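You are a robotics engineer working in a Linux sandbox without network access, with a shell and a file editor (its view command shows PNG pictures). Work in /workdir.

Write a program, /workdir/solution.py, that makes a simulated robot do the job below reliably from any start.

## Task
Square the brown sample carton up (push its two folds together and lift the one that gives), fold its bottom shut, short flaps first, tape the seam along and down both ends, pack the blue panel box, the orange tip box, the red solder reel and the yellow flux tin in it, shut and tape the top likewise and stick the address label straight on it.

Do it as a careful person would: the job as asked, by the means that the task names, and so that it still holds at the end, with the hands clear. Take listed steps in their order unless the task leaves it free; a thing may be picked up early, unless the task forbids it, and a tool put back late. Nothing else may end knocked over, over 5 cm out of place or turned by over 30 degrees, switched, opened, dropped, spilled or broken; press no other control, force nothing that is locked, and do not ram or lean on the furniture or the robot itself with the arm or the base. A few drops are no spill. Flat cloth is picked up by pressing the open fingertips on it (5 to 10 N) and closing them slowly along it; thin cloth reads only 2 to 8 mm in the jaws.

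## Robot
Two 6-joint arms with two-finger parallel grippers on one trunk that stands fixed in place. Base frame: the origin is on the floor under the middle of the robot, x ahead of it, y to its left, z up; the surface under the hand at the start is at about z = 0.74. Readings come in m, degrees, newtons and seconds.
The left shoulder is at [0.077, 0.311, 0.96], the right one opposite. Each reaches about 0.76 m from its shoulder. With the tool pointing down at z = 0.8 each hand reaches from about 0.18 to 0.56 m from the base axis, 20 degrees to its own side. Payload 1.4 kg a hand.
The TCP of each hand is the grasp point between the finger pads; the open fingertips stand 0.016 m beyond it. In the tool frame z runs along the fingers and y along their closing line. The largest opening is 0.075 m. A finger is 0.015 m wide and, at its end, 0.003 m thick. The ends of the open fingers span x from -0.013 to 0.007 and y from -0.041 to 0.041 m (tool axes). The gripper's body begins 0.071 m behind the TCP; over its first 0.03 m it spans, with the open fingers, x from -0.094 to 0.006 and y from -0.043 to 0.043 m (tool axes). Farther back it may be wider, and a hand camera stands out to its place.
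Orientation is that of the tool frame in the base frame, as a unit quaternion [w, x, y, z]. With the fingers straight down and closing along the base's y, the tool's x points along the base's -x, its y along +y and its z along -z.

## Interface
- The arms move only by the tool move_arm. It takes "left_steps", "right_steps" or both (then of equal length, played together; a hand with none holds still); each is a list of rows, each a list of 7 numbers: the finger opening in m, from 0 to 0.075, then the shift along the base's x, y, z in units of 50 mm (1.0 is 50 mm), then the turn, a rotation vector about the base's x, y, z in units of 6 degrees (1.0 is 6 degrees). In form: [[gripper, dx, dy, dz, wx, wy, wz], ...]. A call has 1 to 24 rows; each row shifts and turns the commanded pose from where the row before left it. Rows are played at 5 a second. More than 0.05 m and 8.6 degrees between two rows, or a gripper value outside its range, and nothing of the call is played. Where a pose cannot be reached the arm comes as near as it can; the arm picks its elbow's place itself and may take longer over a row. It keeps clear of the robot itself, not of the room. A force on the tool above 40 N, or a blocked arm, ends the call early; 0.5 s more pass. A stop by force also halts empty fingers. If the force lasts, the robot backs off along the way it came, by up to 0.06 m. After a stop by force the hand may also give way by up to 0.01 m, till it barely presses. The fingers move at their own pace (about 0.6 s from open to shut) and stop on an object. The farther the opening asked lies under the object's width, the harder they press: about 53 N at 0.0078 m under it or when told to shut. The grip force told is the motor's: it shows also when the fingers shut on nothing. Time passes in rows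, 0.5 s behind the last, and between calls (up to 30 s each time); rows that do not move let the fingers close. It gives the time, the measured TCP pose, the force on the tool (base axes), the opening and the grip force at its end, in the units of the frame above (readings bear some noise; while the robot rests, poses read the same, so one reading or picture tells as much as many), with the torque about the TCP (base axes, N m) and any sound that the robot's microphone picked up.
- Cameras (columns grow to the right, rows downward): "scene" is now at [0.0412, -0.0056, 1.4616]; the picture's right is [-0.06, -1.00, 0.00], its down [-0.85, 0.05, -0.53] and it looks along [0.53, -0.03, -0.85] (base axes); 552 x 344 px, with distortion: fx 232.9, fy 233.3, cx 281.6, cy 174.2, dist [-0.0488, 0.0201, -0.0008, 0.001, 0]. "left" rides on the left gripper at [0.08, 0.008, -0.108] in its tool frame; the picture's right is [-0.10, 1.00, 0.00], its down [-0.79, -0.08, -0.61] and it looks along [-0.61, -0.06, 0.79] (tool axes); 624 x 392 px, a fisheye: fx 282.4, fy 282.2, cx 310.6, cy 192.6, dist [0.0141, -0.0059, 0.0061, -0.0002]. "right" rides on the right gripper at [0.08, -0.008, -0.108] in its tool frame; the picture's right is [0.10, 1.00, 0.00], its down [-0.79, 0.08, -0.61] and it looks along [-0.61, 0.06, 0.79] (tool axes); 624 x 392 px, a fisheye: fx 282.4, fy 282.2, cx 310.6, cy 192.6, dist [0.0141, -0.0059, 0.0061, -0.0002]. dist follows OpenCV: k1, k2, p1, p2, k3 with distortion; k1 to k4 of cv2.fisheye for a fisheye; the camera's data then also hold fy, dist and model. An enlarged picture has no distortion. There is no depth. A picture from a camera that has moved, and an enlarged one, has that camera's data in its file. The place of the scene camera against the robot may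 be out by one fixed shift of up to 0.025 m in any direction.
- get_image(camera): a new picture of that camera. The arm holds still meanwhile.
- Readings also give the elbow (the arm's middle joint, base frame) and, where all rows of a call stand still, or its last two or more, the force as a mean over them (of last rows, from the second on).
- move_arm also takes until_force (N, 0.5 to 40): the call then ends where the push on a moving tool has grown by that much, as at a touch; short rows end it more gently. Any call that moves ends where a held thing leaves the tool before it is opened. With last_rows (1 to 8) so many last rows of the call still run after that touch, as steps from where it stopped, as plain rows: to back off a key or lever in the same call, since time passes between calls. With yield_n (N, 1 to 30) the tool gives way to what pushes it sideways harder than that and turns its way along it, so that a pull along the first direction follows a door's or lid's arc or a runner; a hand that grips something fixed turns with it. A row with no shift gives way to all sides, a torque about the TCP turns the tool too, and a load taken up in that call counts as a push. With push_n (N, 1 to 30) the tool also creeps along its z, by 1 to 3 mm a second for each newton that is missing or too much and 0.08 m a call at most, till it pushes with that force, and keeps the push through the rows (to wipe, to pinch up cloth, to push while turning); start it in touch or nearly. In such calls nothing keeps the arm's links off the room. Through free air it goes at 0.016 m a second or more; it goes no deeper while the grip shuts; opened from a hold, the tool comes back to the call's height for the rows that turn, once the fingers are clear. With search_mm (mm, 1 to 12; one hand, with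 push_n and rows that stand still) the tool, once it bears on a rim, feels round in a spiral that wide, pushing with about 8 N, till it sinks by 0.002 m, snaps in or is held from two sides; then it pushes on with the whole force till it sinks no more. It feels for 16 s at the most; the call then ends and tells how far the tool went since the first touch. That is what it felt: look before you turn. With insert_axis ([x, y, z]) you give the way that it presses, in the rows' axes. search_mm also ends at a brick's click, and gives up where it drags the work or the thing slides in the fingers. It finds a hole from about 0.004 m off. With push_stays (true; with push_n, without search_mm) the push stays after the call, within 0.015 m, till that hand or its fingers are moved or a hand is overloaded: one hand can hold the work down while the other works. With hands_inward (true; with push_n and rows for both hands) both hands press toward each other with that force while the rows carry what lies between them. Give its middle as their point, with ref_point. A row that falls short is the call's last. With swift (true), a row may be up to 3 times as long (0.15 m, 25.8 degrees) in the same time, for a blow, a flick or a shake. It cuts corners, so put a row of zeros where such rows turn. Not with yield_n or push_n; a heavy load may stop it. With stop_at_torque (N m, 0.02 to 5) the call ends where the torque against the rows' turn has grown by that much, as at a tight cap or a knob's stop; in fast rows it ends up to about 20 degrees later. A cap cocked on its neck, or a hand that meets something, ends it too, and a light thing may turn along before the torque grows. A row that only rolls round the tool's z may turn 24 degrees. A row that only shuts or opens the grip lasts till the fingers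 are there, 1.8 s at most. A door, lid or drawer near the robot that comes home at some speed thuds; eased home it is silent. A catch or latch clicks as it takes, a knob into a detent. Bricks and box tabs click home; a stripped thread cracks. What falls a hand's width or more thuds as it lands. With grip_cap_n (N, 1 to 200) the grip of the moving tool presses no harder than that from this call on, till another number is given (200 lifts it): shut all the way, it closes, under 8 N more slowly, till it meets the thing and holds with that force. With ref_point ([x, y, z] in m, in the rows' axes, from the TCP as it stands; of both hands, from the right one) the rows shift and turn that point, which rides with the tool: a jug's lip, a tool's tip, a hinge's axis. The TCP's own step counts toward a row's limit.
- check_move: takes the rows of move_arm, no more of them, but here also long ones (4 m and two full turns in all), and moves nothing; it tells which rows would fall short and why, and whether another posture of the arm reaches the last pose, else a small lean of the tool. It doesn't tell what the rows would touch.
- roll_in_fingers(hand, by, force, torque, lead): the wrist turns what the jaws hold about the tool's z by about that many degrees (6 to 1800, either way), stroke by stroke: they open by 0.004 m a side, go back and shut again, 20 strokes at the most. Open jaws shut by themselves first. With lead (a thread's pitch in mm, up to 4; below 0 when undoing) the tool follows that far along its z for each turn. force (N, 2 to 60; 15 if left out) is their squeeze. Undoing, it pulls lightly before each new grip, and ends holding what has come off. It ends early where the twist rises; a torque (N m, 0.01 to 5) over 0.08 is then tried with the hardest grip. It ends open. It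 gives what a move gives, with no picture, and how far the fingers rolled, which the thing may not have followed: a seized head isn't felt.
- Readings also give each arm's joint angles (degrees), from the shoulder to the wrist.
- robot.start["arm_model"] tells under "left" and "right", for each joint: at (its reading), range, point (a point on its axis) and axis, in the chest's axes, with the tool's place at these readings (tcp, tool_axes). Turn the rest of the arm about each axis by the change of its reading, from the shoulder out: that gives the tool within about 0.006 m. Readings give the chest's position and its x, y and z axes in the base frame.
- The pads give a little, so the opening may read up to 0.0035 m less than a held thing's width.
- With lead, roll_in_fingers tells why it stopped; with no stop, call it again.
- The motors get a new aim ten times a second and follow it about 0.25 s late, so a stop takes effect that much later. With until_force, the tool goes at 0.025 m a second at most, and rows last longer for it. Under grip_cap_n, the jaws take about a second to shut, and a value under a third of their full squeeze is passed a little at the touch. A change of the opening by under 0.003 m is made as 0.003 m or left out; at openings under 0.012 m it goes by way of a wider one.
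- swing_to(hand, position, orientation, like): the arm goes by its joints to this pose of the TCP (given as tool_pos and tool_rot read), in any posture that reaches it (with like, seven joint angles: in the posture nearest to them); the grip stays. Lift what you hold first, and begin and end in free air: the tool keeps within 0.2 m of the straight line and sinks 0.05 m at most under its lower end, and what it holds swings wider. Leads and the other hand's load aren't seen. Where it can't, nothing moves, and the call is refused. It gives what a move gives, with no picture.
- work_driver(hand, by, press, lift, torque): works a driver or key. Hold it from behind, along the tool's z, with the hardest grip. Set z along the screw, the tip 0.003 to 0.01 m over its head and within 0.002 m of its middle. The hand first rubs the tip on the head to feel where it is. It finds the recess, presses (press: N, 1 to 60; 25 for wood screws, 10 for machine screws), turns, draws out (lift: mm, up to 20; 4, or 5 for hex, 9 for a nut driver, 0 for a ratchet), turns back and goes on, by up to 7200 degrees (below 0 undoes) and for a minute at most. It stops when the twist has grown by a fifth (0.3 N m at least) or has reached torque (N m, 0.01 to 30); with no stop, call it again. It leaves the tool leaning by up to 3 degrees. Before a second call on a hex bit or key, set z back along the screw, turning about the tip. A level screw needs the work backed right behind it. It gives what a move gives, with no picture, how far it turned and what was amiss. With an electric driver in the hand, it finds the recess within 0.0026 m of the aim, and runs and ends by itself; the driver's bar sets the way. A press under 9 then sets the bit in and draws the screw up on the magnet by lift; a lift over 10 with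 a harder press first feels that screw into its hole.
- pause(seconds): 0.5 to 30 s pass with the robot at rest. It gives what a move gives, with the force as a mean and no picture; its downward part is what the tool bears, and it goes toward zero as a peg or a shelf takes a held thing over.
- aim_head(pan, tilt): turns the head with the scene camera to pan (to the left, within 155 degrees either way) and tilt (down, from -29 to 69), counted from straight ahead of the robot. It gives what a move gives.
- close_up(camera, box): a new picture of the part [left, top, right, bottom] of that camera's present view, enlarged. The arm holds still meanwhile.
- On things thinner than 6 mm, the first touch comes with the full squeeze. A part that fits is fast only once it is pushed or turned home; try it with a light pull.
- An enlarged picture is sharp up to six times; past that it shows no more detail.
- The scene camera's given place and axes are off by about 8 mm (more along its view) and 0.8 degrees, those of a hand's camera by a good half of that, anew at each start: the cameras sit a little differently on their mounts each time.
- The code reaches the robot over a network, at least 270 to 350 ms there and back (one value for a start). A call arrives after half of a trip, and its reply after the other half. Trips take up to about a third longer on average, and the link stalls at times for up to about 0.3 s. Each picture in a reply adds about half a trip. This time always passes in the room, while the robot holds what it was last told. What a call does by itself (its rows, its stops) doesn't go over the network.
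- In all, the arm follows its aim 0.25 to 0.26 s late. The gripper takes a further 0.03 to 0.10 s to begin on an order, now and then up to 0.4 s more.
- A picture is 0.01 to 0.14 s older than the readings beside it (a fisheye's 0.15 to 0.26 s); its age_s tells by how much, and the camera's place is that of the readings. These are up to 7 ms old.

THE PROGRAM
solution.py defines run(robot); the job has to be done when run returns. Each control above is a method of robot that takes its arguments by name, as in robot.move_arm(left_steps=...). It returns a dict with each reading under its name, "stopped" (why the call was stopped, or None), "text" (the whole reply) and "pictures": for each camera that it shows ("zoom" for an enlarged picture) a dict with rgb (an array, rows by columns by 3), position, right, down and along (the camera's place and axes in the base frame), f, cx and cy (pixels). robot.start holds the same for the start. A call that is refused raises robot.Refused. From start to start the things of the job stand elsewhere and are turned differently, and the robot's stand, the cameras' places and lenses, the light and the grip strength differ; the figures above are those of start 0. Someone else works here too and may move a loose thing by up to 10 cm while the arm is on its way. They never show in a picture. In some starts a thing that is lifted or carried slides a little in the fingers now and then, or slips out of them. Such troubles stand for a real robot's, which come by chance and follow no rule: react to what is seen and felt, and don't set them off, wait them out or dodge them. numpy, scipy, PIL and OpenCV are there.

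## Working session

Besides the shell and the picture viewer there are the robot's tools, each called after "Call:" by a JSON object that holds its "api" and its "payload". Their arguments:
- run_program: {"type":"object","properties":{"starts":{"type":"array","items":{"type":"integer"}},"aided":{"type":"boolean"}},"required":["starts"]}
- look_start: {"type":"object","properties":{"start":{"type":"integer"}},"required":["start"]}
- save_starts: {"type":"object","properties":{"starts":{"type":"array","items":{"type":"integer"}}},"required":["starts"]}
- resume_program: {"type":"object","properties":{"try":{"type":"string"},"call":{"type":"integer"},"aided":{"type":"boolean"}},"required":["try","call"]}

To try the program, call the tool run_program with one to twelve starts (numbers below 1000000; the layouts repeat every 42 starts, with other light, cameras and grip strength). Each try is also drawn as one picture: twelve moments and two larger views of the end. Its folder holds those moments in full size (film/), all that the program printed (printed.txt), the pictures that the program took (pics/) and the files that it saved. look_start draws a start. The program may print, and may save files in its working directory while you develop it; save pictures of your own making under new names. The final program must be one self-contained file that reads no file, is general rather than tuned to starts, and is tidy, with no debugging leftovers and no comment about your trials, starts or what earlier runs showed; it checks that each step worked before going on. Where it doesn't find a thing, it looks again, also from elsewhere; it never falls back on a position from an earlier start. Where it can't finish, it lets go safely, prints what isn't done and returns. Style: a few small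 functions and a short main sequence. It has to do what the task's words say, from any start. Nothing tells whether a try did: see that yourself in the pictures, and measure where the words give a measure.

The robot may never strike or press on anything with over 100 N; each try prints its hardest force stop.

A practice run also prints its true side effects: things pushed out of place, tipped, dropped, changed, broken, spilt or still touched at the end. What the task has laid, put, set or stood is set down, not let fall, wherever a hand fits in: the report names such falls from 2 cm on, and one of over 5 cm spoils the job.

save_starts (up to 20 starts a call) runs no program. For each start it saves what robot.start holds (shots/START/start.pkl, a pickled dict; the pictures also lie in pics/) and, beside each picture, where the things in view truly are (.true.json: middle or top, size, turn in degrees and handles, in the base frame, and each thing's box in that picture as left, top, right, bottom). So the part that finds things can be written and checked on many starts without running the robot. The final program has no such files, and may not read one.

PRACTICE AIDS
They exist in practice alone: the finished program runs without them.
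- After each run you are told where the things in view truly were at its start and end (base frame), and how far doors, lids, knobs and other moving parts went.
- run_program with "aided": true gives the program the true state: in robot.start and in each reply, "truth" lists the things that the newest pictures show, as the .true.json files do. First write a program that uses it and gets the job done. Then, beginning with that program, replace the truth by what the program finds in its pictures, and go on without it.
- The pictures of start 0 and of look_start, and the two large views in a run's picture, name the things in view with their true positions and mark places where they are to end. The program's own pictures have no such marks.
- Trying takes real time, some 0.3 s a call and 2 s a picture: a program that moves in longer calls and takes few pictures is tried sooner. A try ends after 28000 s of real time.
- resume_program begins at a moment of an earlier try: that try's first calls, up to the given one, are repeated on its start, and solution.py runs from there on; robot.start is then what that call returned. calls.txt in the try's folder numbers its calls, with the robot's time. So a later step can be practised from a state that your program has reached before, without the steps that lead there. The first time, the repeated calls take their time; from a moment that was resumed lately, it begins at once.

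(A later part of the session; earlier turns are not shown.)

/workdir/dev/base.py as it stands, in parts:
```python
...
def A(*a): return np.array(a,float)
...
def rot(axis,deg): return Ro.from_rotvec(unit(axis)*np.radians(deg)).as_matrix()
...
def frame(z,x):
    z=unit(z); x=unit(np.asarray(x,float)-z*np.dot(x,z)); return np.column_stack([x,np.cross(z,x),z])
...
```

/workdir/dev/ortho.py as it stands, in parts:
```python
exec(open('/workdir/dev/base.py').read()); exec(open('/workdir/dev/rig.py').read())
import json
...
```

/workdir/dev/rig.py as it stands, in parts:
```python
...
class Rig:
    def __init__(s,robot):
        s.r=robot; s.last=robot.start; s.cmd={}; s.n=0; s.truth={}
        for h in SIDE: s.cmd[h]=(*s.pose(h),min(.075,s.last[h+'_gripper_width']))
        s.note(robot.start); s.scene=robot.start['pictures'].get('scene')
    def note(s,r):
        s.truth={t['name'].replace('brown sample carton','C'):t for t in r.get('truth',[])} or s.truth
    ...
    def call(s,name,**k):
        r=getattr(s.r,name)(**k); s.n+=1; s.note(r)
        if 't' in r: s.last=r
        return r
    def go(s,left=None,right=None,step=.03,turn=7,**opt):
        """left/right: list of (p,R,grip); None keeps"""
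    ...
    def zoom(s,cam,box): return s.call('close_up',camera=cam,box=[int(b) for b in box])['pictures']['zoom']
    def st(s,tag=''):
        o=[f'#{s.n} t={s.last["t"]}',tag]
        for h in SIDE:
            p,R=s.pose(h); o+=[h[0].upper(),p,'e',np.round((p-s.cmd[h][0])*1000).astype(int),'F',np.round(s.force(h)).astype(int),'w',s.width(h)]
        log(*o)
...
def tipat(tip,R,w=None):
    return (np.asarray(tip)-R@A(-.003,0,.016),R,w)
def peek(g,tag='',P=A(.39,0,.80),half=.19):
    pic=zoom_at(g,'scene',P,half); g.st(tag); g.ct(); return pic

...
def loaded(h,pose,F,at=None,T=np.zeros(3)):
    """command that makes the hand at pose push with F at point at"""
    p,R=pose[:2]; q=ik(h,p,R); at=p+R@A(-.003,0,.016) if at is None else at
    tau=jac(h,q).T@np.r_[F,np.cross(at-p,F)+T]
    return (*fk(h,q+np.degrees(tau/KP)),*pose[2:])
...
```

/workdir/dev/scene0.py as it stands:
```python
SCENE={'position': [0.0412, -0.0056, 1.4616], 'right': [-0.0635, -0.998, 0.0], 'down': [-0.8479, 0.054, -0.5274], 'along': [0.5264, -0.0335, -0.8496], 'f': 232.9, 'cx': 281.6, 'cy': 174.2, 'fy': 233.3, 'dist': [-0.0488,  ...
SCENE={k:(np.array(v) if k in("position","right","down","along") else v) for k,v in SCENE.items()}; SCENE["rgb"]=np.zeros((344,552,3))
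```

View /workdir/view/a.png

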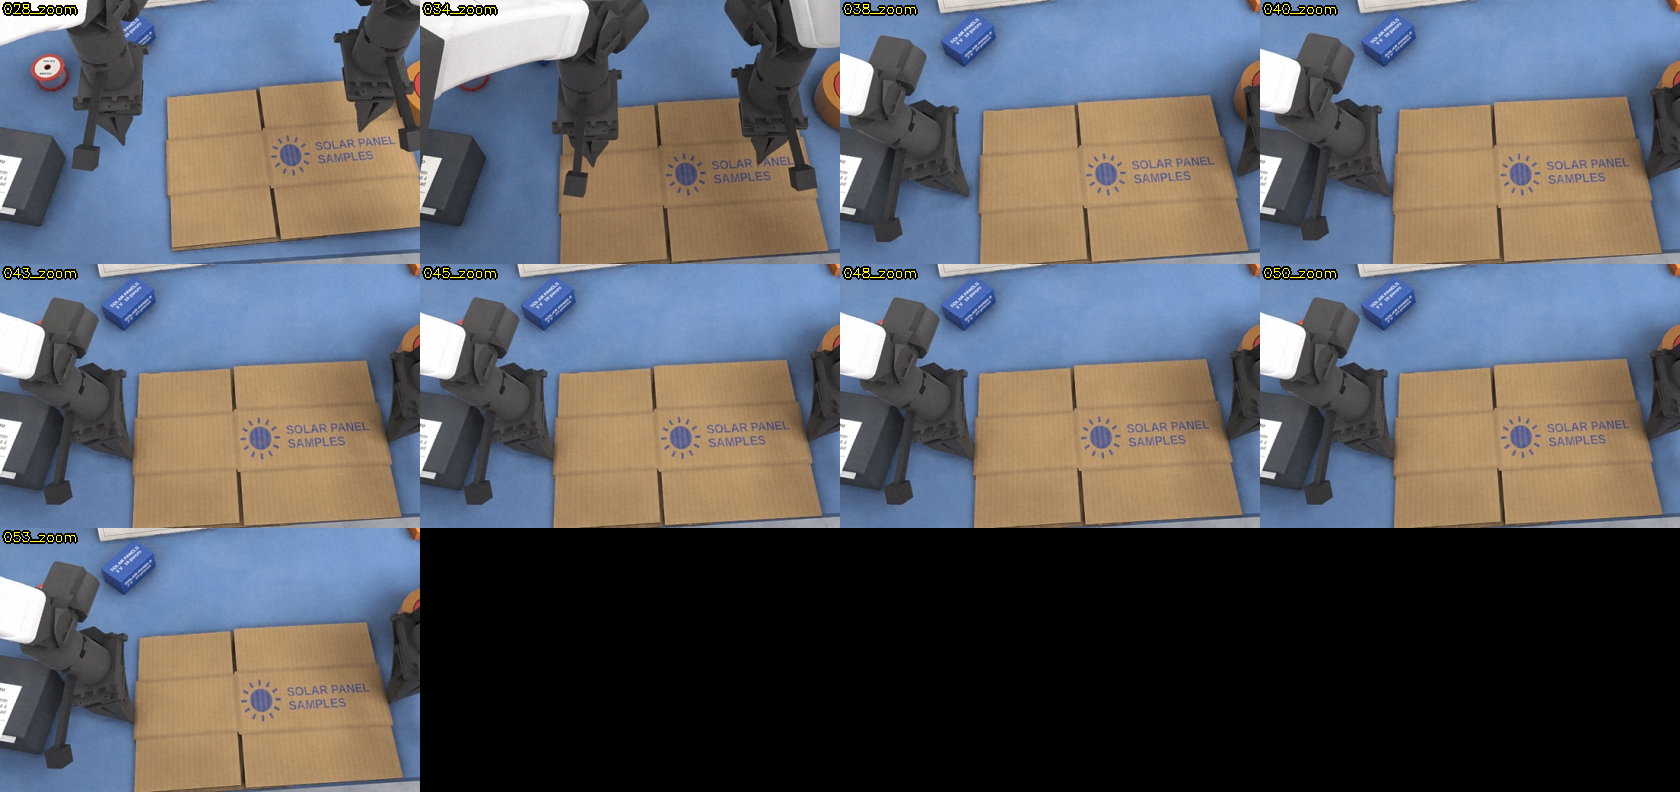

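```bash
cd /workdir; tail -8 $(dev/last)/calls.txt; head -3 $(dev/last)/calls.txt; python3 - <<'EOF'
s=open('dev/rig.py').read()
s=s.replace("s.scene=robot.start['pictures'].get('scene')\n","""s.scene=robot.start['pictures'].get('scene'); s.hist={}; s.mem={}
        if 'STATE' in globals():
            s.n,s.cmd,s.scene,s.mem=pickle.loads(STATE); s.scene['rgb']=np.zeros((344,552,3))
    def save(s):
        s.hist[s.n]=pickle.dumps((s.n,s.cmd,{k:v for k,v in s.scene.items() if k!='rgb'},s.mem)); pickle.dump(s.hist,open('state.pkl','wb'))
""")
s=s.replace("        r=getattr(s.r,name)(**k); s.n+=1;","        s.save(); r=getattr(s.r,name)(**k); s.n+=1;")
s=s.replace("    def st(s,tag=''):\n","    def st(s,tag=''):\n        s.save()\n")
open('dev/rig.py','w').write(s)
EOF
cat > dev/state <<'EOF'
#!/usr/bin/env python3
import sys,pickle,glob
d=glob.glob('/workdir/runs/%03d_*'%int(sys.argv[1]))[0]
open('/workdir/dev/_state.py','w').write('STATE=%r\n'%pickle.load(open(d+'/state.pkl','rb'))[int(sys.argv[2])])
EOF
chmod +x dev/state
cat > dev/e4.py <<'EOF'
def run(robot):
    g=Rig(robot); g.scene=SCENE; g.n=36
    c=A(.348,-.001,.74); u=-Y; v=X
    RL=lambda t: rot(v,-t)@frame(-Z,-v)
    RR=lambda t: rot(v,t)@frame(-Z,-v)
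    L=c-.125*u-.01*v; Rr=c+.275*u-.01*v; tl=28; tr=22
    L=L+Z*(.0006-.001)+.02*u; Rr=Rr+Z*(.0025+.002)-.022*u
    g.cmd={'left':loaded('left',tipat(L,RL(tl),0),15*u-Z),'right':loaded('right',tipat(Rr,RR(tr),0),-15*u)}
    g.st()
    for th,F in ((3,15),(6,15),(10,12),(16,8),(25,6),(40,4),(55,3)):
        t=np.radians(th); d=.15*((np.cos(t)-1)*u+np.sin(t)*Z)
        g.go(left=loaded('left',tipat(L,RL(tl)),F*u-Z*1),right=loaded('right',tipat(Rr+d,RR(tr+th/3)),-F*u),step=.004); peek(g,'th%d'%th)
EOF
dev/mk dev/scene0.py dev/e4.py
```

```text
34 56.8 s move_arm
35 57.2 s close_up
36 59.5 s move_arm
37 59.8 s close_up
38 62.0 s move_arm
39 62.3 s close_up
40 64.5 s move_arm
41 64.9 s close_up
1 4.5 s move_arm
2 6.4 s move_arm
3 9.7 s move_arm
10:29:41
```

Call:
{"api": "resume_program", "payload": {"try": "013_start0", "call": 36, "aided": true}}

```text
start 0: the program ran to its end; ended at 77 s after 14 calls; force stops 0; side effects: so carton is still touched; so carton right is still touched; so carton left is still touched; picture: runs/014_start0/film.png
truly, at the start (base frame, m): brown sample carton middle [0.383, 0.045, 0.742], turned -84.0 degrees; blue panel box middle [0.605, 0.133, 0.759], turned -42.0 degrees; brown sample carton inside top [0.341, 0.041, 0.818], turned -84.0 degrees; orange tip box middle [0.675, -0.425, 0.752], turned 100.0 degrees; red solder reel middle [0.546, 0.259, 0.756], turned 84.0 degrees; yellow flux tin middle [0.498, -0.507, 0.755], turned 174.0 degrees; address label middle [0.324, 0.3, 0.815], turned -103.0 degrees; label feeder middle [0.356, 0.293, 0.777], turned -103.0 degrees; red tape gun middle [0.419, -0.306, 0.769], turned 10.0 degrees; brown sample carton right bottom flap middle [0.32, -0.148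, 0.744], turned to -0.0 degrees (shut 90.0, open 0.0); brown sample carton back bottom flap middle [0.313, -0.113, 0.751], turned to 0.0 degrees (shut 90.0, open 0.0); brown sample carton right wall middle [0.402, -0.139, 0.744], turned to 2.0 degrees (shut 90.0, open 0.0)
truly, at the end (base frame, m): brown sample carton middle [0.354, 0.012, 0.775], turned -88.0 degrees; blue panel box middle [0.605, 0.133, 0.759], turned -42.0 degrees; brown sample carton inside top [0.311, 0.033, 0.848], turned -88.0 degrees; orange tip box middle [0.675, -0.425, 0.752], turned 100.0 degrees; red solder reel middle [0.546, 0.259, 0.756], turned 84.0 degrees; yellow flux tin middle [0.498, -0.507, 0.755], turned 174.0 degrees; address label middle [0.324, 0.3, 0.815], turned -103.0 degrees; brown sample carton left wall middle [0.353, 0.047, 0.77], turned to 2.0 degrees (shut 90.0, open 0.0); brown sample carton right wall middle [0.359, -0.164, 0.833], turned to 2.0 degrees (shut 90.0, open 0.0); brown sample carton left bottom flap middle [0.271, 0.045, 0.771], turned to 0.1 degrees (shut 90.0, open 0.0); brown sample carton right bottom flap middle [0.276, -0.166, 0.833], turned to 0.1 degrees (shut 90.0, open 0.0); brown sample carton back wall middle [0.358, -0.129, 0.829], turned to 178.0 degrees (shut 90.0, open 0.0); brown sample carton left top flap middle [0.436, 0.049, 0.77], turned to 0.0 degrees (shut 90.0, open 0.0); brown sample carton front bottom flap middle [0.268, 0.009, 0.775], turned to 0.0 degrees (shut 90.0, open 0.0); brown sample carton back bottom flap middle [0.272, -0.131, 0.829], turned to 0.0 degrees (shut 90.0, open 0.0); brown sample carton front top flap middle [0.44, 0.014, 0.775], turned to 0.0 degrees (shut 90.0, open 0.0)
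truly, parts that move: brown sample carton right bottom flap turns from 90 (shut) to 0 (open) degrees: -0 at the start, -0 to 0.1 on the way, 0.1 at the end; brown sample carton back bottom flap turns from 90 (shut) to 0 (open) degrees: 0 at the start, 0 to 0 on the way, 0 at the end; brown sample carton right wall turns from 90 (shut) to 0 (open) degrees: 2 at the start, 2 to 2 on the way, 2 at the end; brown sample carton back wall turns from 90 (shut) to 0 (open) degrees: 178 at the start, 178 to 178 on the way, 178 at the end; brown sample carton left wall turns from 90 (shut) to 0 (open) degrees: 2 at the start, 2 to 2 on the way, 2 at the end; brown sample carton left top flap turns from 90 (shut) to 0 (open) degrees: 0 at the start, 0 to 0 on the way, 0 at the end; brown sample carton back top flap turns from 90 (shut) to 0 (open) degrees: 0 at the start, 0 to 0 on the way, 0 at the end; brown sample carton left bottom flap turns from 90 (shut) to 0 (open) degrees: 0 at the start, 0 to 0.1 on the way, 0.1 at the end
```

```bash
cd /workdir; cat $(dev/last)/log.txt; dev/v 4 420
```

```text
#36 t=59.5  L [0.3357 0.116  0.7569] e [ -7  57 -27] F [ 0 16  2] w 0.0 R [ 0.3375 -0.257   0.7586] e [ 12 -51 -22] F [  0 -14  -1] w 0.0
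#38 t=60.9 th3 L [0.3357 0.116  0.7568] e [ -7  57 -27] F [ 0 16  3] w 0.0 R [ 0.3366 -0.2573  0.7651] e [ 11 -50 -24] F [  0 -14  -1] w 0.0
    C [0.35, 0.006, 0.744] -90.0 1 [0.22, 0.096, 0.004] bbf=0 btf=0 bw=178 fbf=0 ftf=0 lbf=0 ltf=0 lw=2
#40 t=62.9 th6 L [0.3357 0.116  0.7568] e [ -7  57 -27] F [-1 17  4] w 0.0 R [ 0.3354 -0.2572  0.7724] e [ 10 -50 -25] F [  1 -13   0] w 0.0
    C [0.35, 0.006, 0.746] -91.0 2 [0.22, 0.096, 0.004] bbf=0 btf=0 bw=178 fbf=0 ftf=0 lbf=0 ltf=0 lw=2
#42 t=65.0 th10 L [0.3358 0.1164 0.7567] e [ -6  47 -20] F [ 2 12  3] w 0.0 R [ 0.3337 -0.2579  0.7817] e [  7 -41 -21] F [-3 -9  1] w 0.0
    C [0.35, 0.006, 0.749] -91.0 4 [0.22, 0.096, 0.004] bbf=0 btf=0 bw=178 fbf=0 ftf=0 lbf=0 ltf=0 lw=2
#44 t=67.4 th16 L [0.3354 0.1165 0.7562] e [ -5  33 -11] F [1 8 3] w 0.0 R [ 0.334  -0.2585  0.7953] e [  4 -31 -16] F [ 1 -7 -1] w 0.0
    C [0.35, 0.005, 0.753] -91.0 6 [0.22, 0.096, 0.004] bbf=0 btf=0 bw=178 fbf=0 ftf=0 lbf=0 ltf=0 lw=2
#46 t=69.8 th25 L [0.3353 0.1169 0.7559] e [-4 26 -7] F [1 8 4] w 0.0 R [ 0.3366 -0.2555  0.8168] e [  5 -28 -14] F [ 0 -7  1] w 0.0
    C [0.35, 0.006, 0.76] -90.0 9 [0.22, 0.096, 0.004] bbf=0 btf=0 bw=178 fbf=0 ftf=0 lbf=0 ltf=0 lw=2
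#48 t=73.0 th40 L [0.3354 0.1173 0.7559] e [-2 19 -3] F [1 7 4] w 0.0 R [ 0.341  -0.2486  0.847 ] e [  8 -33 -13] F [  2 -10   2] w 0.0
    C [0.352, 0.008, 0.769] -90.0 14 [0.22, 0.096, 0.004] bbf=0 btf=0 bw=178 fbf=0 ftf=0 lbf=0 ltf=0 lw=2
#50 t=76.1 th55 L [0.3353 0.1187 0.7559] e [-1 17 -1] F [-1  7  5] w 0.0 R [ 0.3485 -0.2398  0.8676] e [ 15 -48 -17] F [  0 -16   4] w 0.0
    C [0.354, 0.012, 0.775] -88.0 17 [0.22, 0.096, 0.004] bbf=0 btf=0 bw=178 fbf=0 ftf=0 lbf=0 ltf=0 lw=2
```

View /workdir/view/a.png

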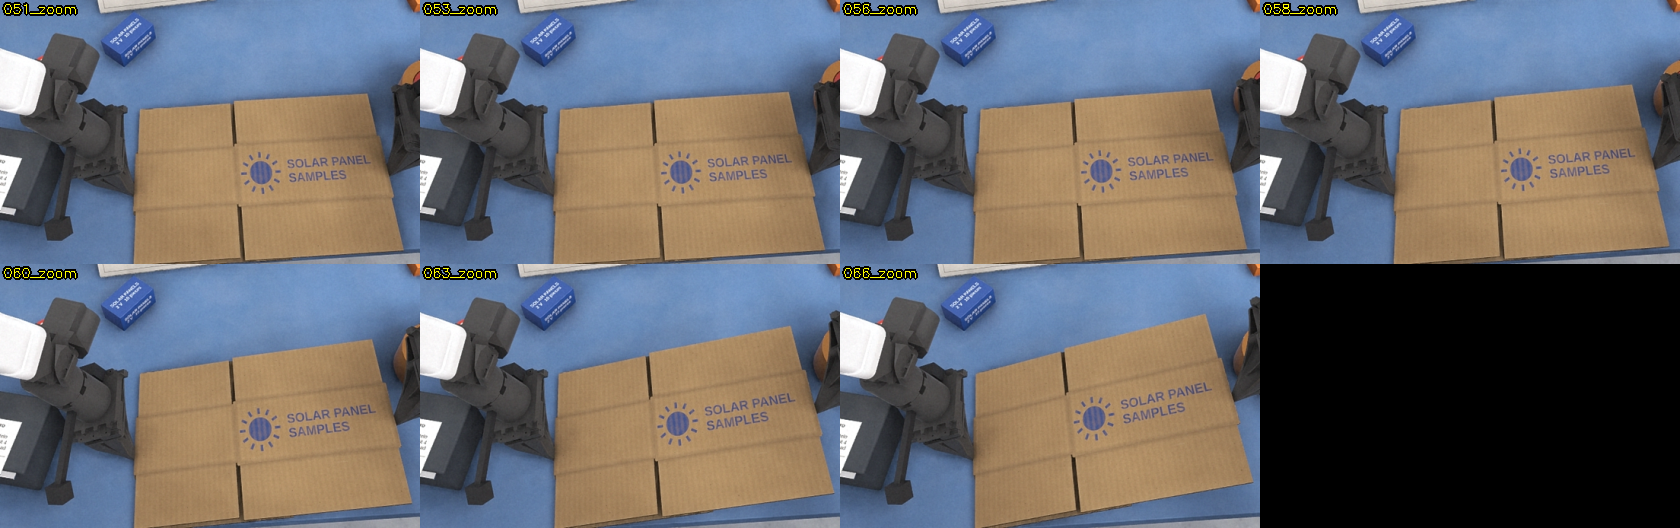

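```bash
cd /workdir; sed -i 's/g.n=36/g.n=40/; s/15\*u-Z/25*u-Z/; s/-15\*u)/-25*u)/; s/((3,15),(6,15),(10,12),(16,8),(25,6),(40,4),(55,3))/((2,25),(5,25),(9,22),(15,15),(25,9),(40,5),(55,4))/' dev/e4.py; dev/mk dev/scene0.py dev/e4.py
```

```text
10:30:59
```

Call:
{"api": "resume_program", "payload": {"try": "013_start0", "call": 40, "aided": true}}

```text
start 0: the program ran to its end; ended at 82 s after 14 calls; force stops 0; side effects: so carton right is still touched; so carton back is still touched; so carton left is still touched; picture: runs/015_start0/film.png
truly, at the start (base frame, m): brown sample carton middle [0.383, 0.045, 0.742], turned -84.0 degrees; blue panel box middle [0.605, 0.133, 0.759], turned -42.0 degrees; brown sample carton inside top [0.341, 0.041, 0.818], turned -84.0 degrees; orange tip box middle [0.675, -0.425, 0.752], turned 100.0 degrees; red solder reel middle [0.546, 0.259, 0.756], turned 84.0 degrees; yellow flux tin middle [0.498, -0.507, 0.755], turned 174.0 degrees; address label middle [0.324, 0.3, 0.815], turned -103.0 degrees; label feeder middle [0.356, 0.293, 0.777], turned -103.0 degrees; red tape gun middle [0.419, -0.306, 0.769], turned 10.0 degrees; brown sample carton right bottom flap middle [0.32, -0.148, 0.744], turned to -0.0 degrees (shut 90.0, open 0.0); brown sample carton back bottom flap middle [0.313, -0.113, 0.751], turned to 0.0 degrees (shut 90.0, open 0.0); brown sample carton right wall middle [0.402, -0.139, 0.744], turned to 2.0 degrees (shut 90.0, open 0.0)
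truly, at the end (base frame, m): brown sample carton middle [0.35, -0.002, 0.743], turned -91.0 degrees; blue panel box middle [0.605, 0.133, 0.759], turned -42.0 degrees; brown sample carton inside top [0.309, -0.001, 0.819], turned -91.0 degrees; orange tip box middle [0.675, -0.425, 0.752], turned 100.0 degrees; red solder reel middle [0.546, 0.259, 0.756], turned 84.0 degrees; yellow flux tin middle [0.498, -0.507, 0.755], turned 174.0 degrees; address label middle [0.324, 0.3, 0.815], turned -103.0 degrees; brown sample carton left wall middle [0.352, 0.072, 0.81], turned to 59.8 degrees (shut 90.0, open 0.0); brown sample carton right wall middle [0.347, -0.152, 0.808], turned to 59.8 degrees (shut 90.0, open 0.0); brown sample carton left bottom flap middle [0.27, 0.073, 0.811], turned to 0.1 degrees (shut 90.0, open 0.0); brown sample carton right bottom flap middle [0.265, -0.15, 0.808], turned to 0.1 degrees (shut 90.0, open 0.0); brown sample carton left top flap middle [0.435, 0.07, 0.81], turned to 0.0 degrees (shut 90.0, open 0.0); brown sample carton back wall middle [0.349, -0.078, 0.876], turned to 120.2 degrees (shut 90.0, open 0.0); brown sample carton right top flap middle [0.43, -0.153, 0.808], turned to 0.1 degrees (shut 90.0, open 0.0); brown sample carton front bottom flap middle [0.264, 0.0, 0.743], turned to 0.0 degrees (shut 90.0, open 0.0); brown sample carton back bottom flap middle [0.263, -0.076, 0.876], turned to 0.0 degrees (shut 90.0, open 0.0)
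truly, parts that move: brown sample carton right bottom flap turns from 90 (shut) to 0 (open) degrees: -0 at the start, -0 to 0.1 on the way, 0.1 at the end; brown sample carton back bottom flap turns from 90 (shut) to 0 (open) degrees: 0 at the start, 0 to 0 on the way, 0 at the end; brown sample carton right wall turns from 90 (shut) to 0 (open) degrees: 2 at the start, 2 to 59.8 on the way, 59.8 at the end; brown sample carton left wall turns from 90 (shut) to 0 (open) degrees: 2 at the start, 2 to 59.8 on the way, 59.8 at the end; brown sample carton left bottom flap turns from 90 (shut) to 0 (open) degrees: 0 at the start, 0 to 0.1 on the way, 0.1 at the end; brown sample carton back wall turns from 90 (shut) to 0 (open) degrees: 178 at the start, 120.2 to 178 on the way, 120.2 at the end; brown sample carton left top flap turns from 90 (shut) to 0 (open) degrees: 0 at the start, 0 to 0 on the way, 0 at the end; brown sample carton front bottom flap turns from 90 (shut) to 0 (open) degrees: 0.1 at the start, 0 to 0.1 on the way, 0 at the end
```

```bash
cd /workdir; cat $(dev/last)/log.txt; dev/v 4 420
```

```text
#40 t=64.5  L [0.3364 0.1133 0.7578] e [ -6  86 -53] F [ 0 25  1] w 0.0 R [ 0.3389 -0.2549  0.7603] e [ 21 -80 -40] F [  0 -24   0] w 0.0
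#42 t=65.8 th2 L [0.3364 0.1133 0.7577] e [ -6  86 -53] F [ 0 25  2] w 0.0 R [ 0.338  -0.2552  0.764 ] e [ 20 -80 -42] F [  1 -22  -1] w 0.0
    C [0.351, 0.006, 0.742] -90.0 0 [0.22, 0.096, 0.004] bbf=0 bw=176 fbf=0 lbf=0 ltf=0 lw=3 rbf=0 rw=3
#44 t=67.8 th5 L [0.3364 0.1132 0.7577] e [ -6  86 -53] F [ 0 25  3] w 0.0 R [ 0.3377 -0.2545  0.7734] e [ 20 -78 -41] F [  2 -24   1] w 0.0
    C [0.351, 0.006, 0.742] -90.0 0 [0.22, 0.096, 0.004] bbf=0 bw=172 fbf=0 lbf=0 ltf=0 lw=7 rbf=0 rw=7
#46 t=70.1 th9 L [0.3363 0.1137 0.7576] e [ -7  77 -45] F [ 3 22 -2] w 0.0 R [ 0.3348 -0.2546  0.7817] e [ 15 -69 -37] F [  0 -18   0] w 0.0
    C [0.35, 0.005, 0.742] -91.0 0 [0.22, 0.096, 0.004] bbf=0 bw=168 fbf=0 lbf=0 ltf=0 lw=11 rbf=0 rw=11
#48 t=73.0 th15 L [0.3366 0.1147 0.7571] e [ -6  56 -27] F [ 0 14  1] w 0.0 R [ 0.3335 -0.2536  0.7973] e [  9 -48 -24] F [  0 -11   2] w 0.0
    C [0.35, 0.004, 0.742] -91.0 0 [0.22, 0.096, 0.004] bbf=0 bw=163 fbf=0 lbf=0 ltf=0 lw=16 rbf=0 rw=16
#50 t=75.8 th25 L [0.3362 0.1155 0.7566] e [ -5  36 -13] F [2 9 1] w 0.0 R [ 0.3337 -0.2462  0.8211] e [  4 -28 -14] F [ 0 -8  2] w 0.0
    C [0.35, 0.004, 0.742] -91.0 0 [0.22, 0.096, 0.004] bbf=0 btf=0 bw=153 fbf=0 lbf=0 ltf=0 lw=26 rbf=0 rw=26
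#52 t=78.5 th40 L [0.3362 0.116  0.756 ] e [-2 21 -5] F [0 7 3] w 0.0 R [ 0.334  -0.2242  0.8547] e [  2 -12  -7] F [ 2 -4 -1] w 0.0
    C [0.35, 0.003, 0.742] -91.0 0 [0.22, 0.096, 0.004] bbf=0 bw=136 fbf=0 lbf=0 ltf=0 lw=43 rbf=0 rtf=0 rw=43
#54 t=81.7 th55 L [0.3369 0.1127 0.7562] e [-1 14 -3] F [1 2 1] w 0.0 R [ 0.3348 -0.1968  0.8805] e [ 2 -8 -6] F [ 1 -3  0] w 0.0
    C [0.35, -0.002, 0.743] -91.0 0 [0.22, 0.096, 0.004] bbf=0 bw=120 fbf=0 lbf=0 ltf=0 lw=59 rbf=0 rtf=0 rw=59
```

```bash
cd /workdir; cat > dev/e4.py <<'EOF'
def run(robot):
    g=Rig(robot)
    u=-Y; v=X
    RL=lambda t: rot(v,-t)@frame(-Z,-v)
    RR=lambda t: rot(v,t)@frame(-Z,-v)
    L=A(.338,.105,.741); H=A(.338,-.112,.743)
    def to(th,F,tl,tr,sh,r=.146):
        t=np.radians(th); d=r*(np.cos(t)*u+np.sin(t)*Z)
        g.go(left=loaded('left',tipat(L+sh*u,RL(tl)),F*u),right=loaded('right',tipat(H+sh*u+d,RR(tr)),-F*u-.5*F*Z*(th>60)),step=.006); peek(g,'th%d'%th,A(.37,-.05,.8))
    to(60,2,35,40,.06)
    to(75,2,50,45,.06,.14)
    to(90,2,55,45,.06,.135)
    to(70,0,55,45,.06,.13)
    to(50,0,55,45,.06,.13)
    to(90,2,55,45,.06,.135)
    to(115,2,62,45,.06,.135)
    to(90,0,62,45,.06,.13)
    to(60,0,62,45,.06,.13)
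EOF
dev/state 15 54; dev/mk dev/_state.py dev/e4.py
```

```text
10:32:04
```

Call:
{"api": "resume_program", "payload": {"try": "015_start0", "call": 54, "aided": true}}

```text
start 0: the program ran to its end; ended at 113 s after 18 calls; force stops 0; side effects: so carton right is still touched; so label feed is still touched; so carton left is still touched; picture: runs/016_start0/film.png
truly, at the start (base frame, m): brown sample carton middle [0.383, 0.045, 0.742], turned -84.0 degrees; blue panel box middle [0.605, 0.133, 0.759], turned -42.0 degrees; brown sample carton inside top [0.341, 0.041, 0.818], turned -84.0 degrees; orange tip box middle [0.675, -0.425, 0.752], turned 100.0 degrees; red solder reel middle [0.546, 0.259, 0.756], turned 84.0 degrees; yellow flux tin middle [0.498, -0.507, 0.755], turned 174.0 degrees; address label middle [0.324, 0.3, 0.815], turned -103.0 degrees; label feeder middle [0.356, 0.293, 0.777], turned -103.0 degrees; red tape gun middle [0.419, -0.306, 0.769], turned 10.0 degrees; brown sample carton right bottom flap middle [0.32, -0.148, 0.744], turned to -0.0 degrees (shut 90.0, open 0.0); brown sample carton back bottom flap middle [0.313, -0.113, 0.751], turned to 0.0 degrees (shut 90.0, open 0.0); brown sample carton right wall middle [0.402, -0.139, 0.744], turned to 2.0 degrees (shut 90.0, open 0.0)
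truly, at the end (base frame, m): brown sample carton middle [0.346, -0.063, 0.743], turned -91.0 degrees; blue panel box middle [0.605, 0.133, 0.759], turned -42.0 degrees; brown sample carton inside top [0.304, -0.063, 0.819], turned -91.0 degrees; orange tip box middle [0.675, -0.425, 0.752], turned 100.0 degrees; red solder reel middle [0.546, 0.259, 0.756], turned 84.0 degrees; yellow flux tin middle [0.498, -0.507, 0.755], turned 174.0 degrees; address label middle [0.324, 0.3, 0.815], turned -103.0 degrees; brown sample carton right wall middle [0.344, -0.208, 0.81], turned to 64.3 degrees (shut 90.0, open 0.0); brown sample carton left wall middle [0.347, 0.016, 0.814], turned to 64.3 degrees (shut 90.0, open 0.0); brown sample carton right bottom flap middle [0.261, -0.206, 0.81], turned to 0.1 degrees (shut 90.0, open 0.0); brown sample carton left bottom flap middle [0.264, 0.017, 0.814], turned to 0.1 degrees (shut 90.0, open 0.0); brown sample carton right top flap middle [0.426, -0.208, 0.81], turned to 0.1 degrees (shut 90.0, open 0.0); brown sample carton left top flap middle [0.429, 0.015, 0.814], turned to 0.0 degrees (shut 90.0, open 0.0); brown sample carton back wall middle [0.345, -0.129, 0.881], turned to 115.7 degrees (shut 90.0, open 0.0); brown sample carton back bottom flap middle [0.258, -0.128, 0.881], turned to 0.0 degrees (shut 90.0, open 0.0); brown sample carton front bottom flap middle [0.259, -0.062, 0.743], turned to 0.1 degrees (shut 90.0, open 0.0)
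truly, parts that move: brown sample carton right bottom flap turns from 90 (shut) to 0 (open) degrees: -0 at the start, -0 to 0.1 on the way, 0.1 at the end; brown sample carton back bottom flap turns from 90 (shut) to 0 (open) degrees: 0 at the start, 0 to 0 on the way, 0 at the end; brown sample carton right wall turns from 90 (shut) to 0 (open) degrees: 2 at the start, 2 to 117.1 on the way, 64.3 at the end; brown sample carton left wall turns from 90 (shut) to 0 (open) degrees: 2 at the start, 2 to 117.1 on the way, 64.3 at the end; brown sample carton left bottom flap turns from 90 (shut) to 0 (open) degrees: 0 at the start, 0 to 0.1 on the way, 0.1 at the end; brown sample carton back wall turns from 90 (shut) to 0 (open) degrees: 178 at the start, 62.9 to 178 on the way, 115.7 at the end; brown sample carton left top flap turns from 90 (shut) to 0 (open) degrees: 0 at the start, 0 to 0 on the way, 0 at the end; brown sample carton front bottom flap turns from 90 (shut) to 0 (open) degrees: 0.1 at the start, 0 to 0.1 on the way, 0.1 at the end
```

```bash
cd /workdir; cat $(dev/last)/log.txt; dev/v 5 340
```

```text
#56 t=85.2 th60 L [0.3374 0.0608 0.7567] e [ 1 14 -2] F [3 6 2] w 0.0 R [ 0.3331 -0.2517  0.8832] e [-1 -3 -2] F [ 0 -2  1] w 0.0
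    C [0.351, -0.054, 0.745] -92.0 1 [0.22, 0.096, 0.004] bbf=0 bw=122 fbf=0 lbf=0 ltf=0 lw=57 rbf=0 rtf=0 rw=57
#58 t=87.8 th75 L [0.3372 0.0639 0.7537] e [ 2 11 -1] F [1 5 1] w 0.0 R [ 0.3352 -0.2199  0.8923] e [ 1 -4  2] F [ 0 -5  3] w 0.0
    C [0.352, -0.054, 0.742] -91.0 0 [0.22, 0.096, 0.004] bbf=0 bw=107 fbf=0 lbf=0 ltf=0 lw=72 rbf=0 rtf=0 rw=72
#60 t=90.3 th90 L [0.3372 0.0639 0.7528] e [ 2 10 -1] F [-1  4  1] w 0.0 R [ 0.3353 -0.1769  0.8993] e [ 1  3 10] F [ 0 -3  3] w 0.0
    C [0.349, -0.056, 0.743] -90.0 1 [0.22, 0.096, 0.004] bbf=0 bw=89 fbf=0 lbf=0 ltf=0 lw=90 rbf=0 rtf=0 rw=90
#62 t=93.5 th70 L [0.3369 0.0637 0.7525] e [2 6 2] F [-1  4  3] w 0.0 R [ 0.3332 -0.2229  0.8907] e [-2  5 14] F [ 3 -3  6] w 0.0
    C [0.349, -0.056, 0.742] -90.0 0 [0.22, 0.096, 0.004] bbf=0 bw=107 fbf=0 lbf=0 ltf=0 lw=72 rbf=0 rtf=0 rw=72
#64 t=96.5 th50 L [0.3369 0.0637 0.7525] e [2 6 2] F [-1  4  2] w 0.0 R [ 0.3322 -0.2678  0.8665] e [-3 -1 13] F [-1 -4  5] w 0.0
    C [0.349, -0.056, 0.742] -90.0 0 [0.22, 0.096, 0.004] bbf=0 bw=127 fbf=0 lbf=0 ltf=0 lw=52 rbf=0 rtf=0 rw=52
#66 t=101.1 th90 L [0.337  0.063  0.7526] e [ 2  9 -1] F [-1  6  1] w 0.0 R [ 0.3355 -0.1765  0.8983] e [1 3 9] F [ 1 -2  4] w 0.0
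    C [0.35, -0.056, 0.743] -90.0 1 [0.22, 0.096, 0.004] bbf=0 bw=88 fbf=0 lbf=0 ltf=0 lw=91 rbf=0 rtf=0 rw=91
  ! 67 ['the left wrist leant on something, up to 7 N']
#68 t=104.5 th115 L [0.3388 0.0586 0.7528] e [4 3 2] F [-1  1  1] w 0.0 R [ 0.3351 -0.1202  0.8827] e [1 3 6] F [-1 -1  2] w 0.0
    C [0.347, -0.062, 0.744] -90.0 1 [0.22, 0.096, 0.004] bbf=0 bw=63 fbf=0 lbf=0 ltf=0 lw=117 rbf=0 rtf=0 rw=117
  ! 69 ['the left wrist leant on something, up to 8 N']
#70 t=108.1 th90 L [0.3401 0.0602 0.7527] e [5 1 4] F [-1  0  3] w 0.0 R [ 0.3331 -0.1832  0.8832] e [-2  0 -1] F [-2  0  0] w 0.0
    C [0.346, -0.063, 0.744] -91.0 1 [0.22, 0.096, 0.004] bbf=0 bw=87 fbf=0 lbf=0 ltf=0 lw=92 rbf=0 rtf=0 rw=92
  ! 71 ['the left wrist leant on something, up to 7 N']
#72 t=111.9 th60 L [0.3398 0.0597 0.7529] e [5 1 4] F [-1  1  4] w 0.0 R [ 0.3331 -0.2465  0.8654] e [-2  2 -1] F [-1  0  1] w 0.0
    C [0.346, -0.063, 0.743] -91.0 0 [0.22, 0.096, 0.004] bbf=0 bw=115 fbf=0 lbf=0 ltf=0 lw=64 rbf=0 rtf=0 rw=64
```

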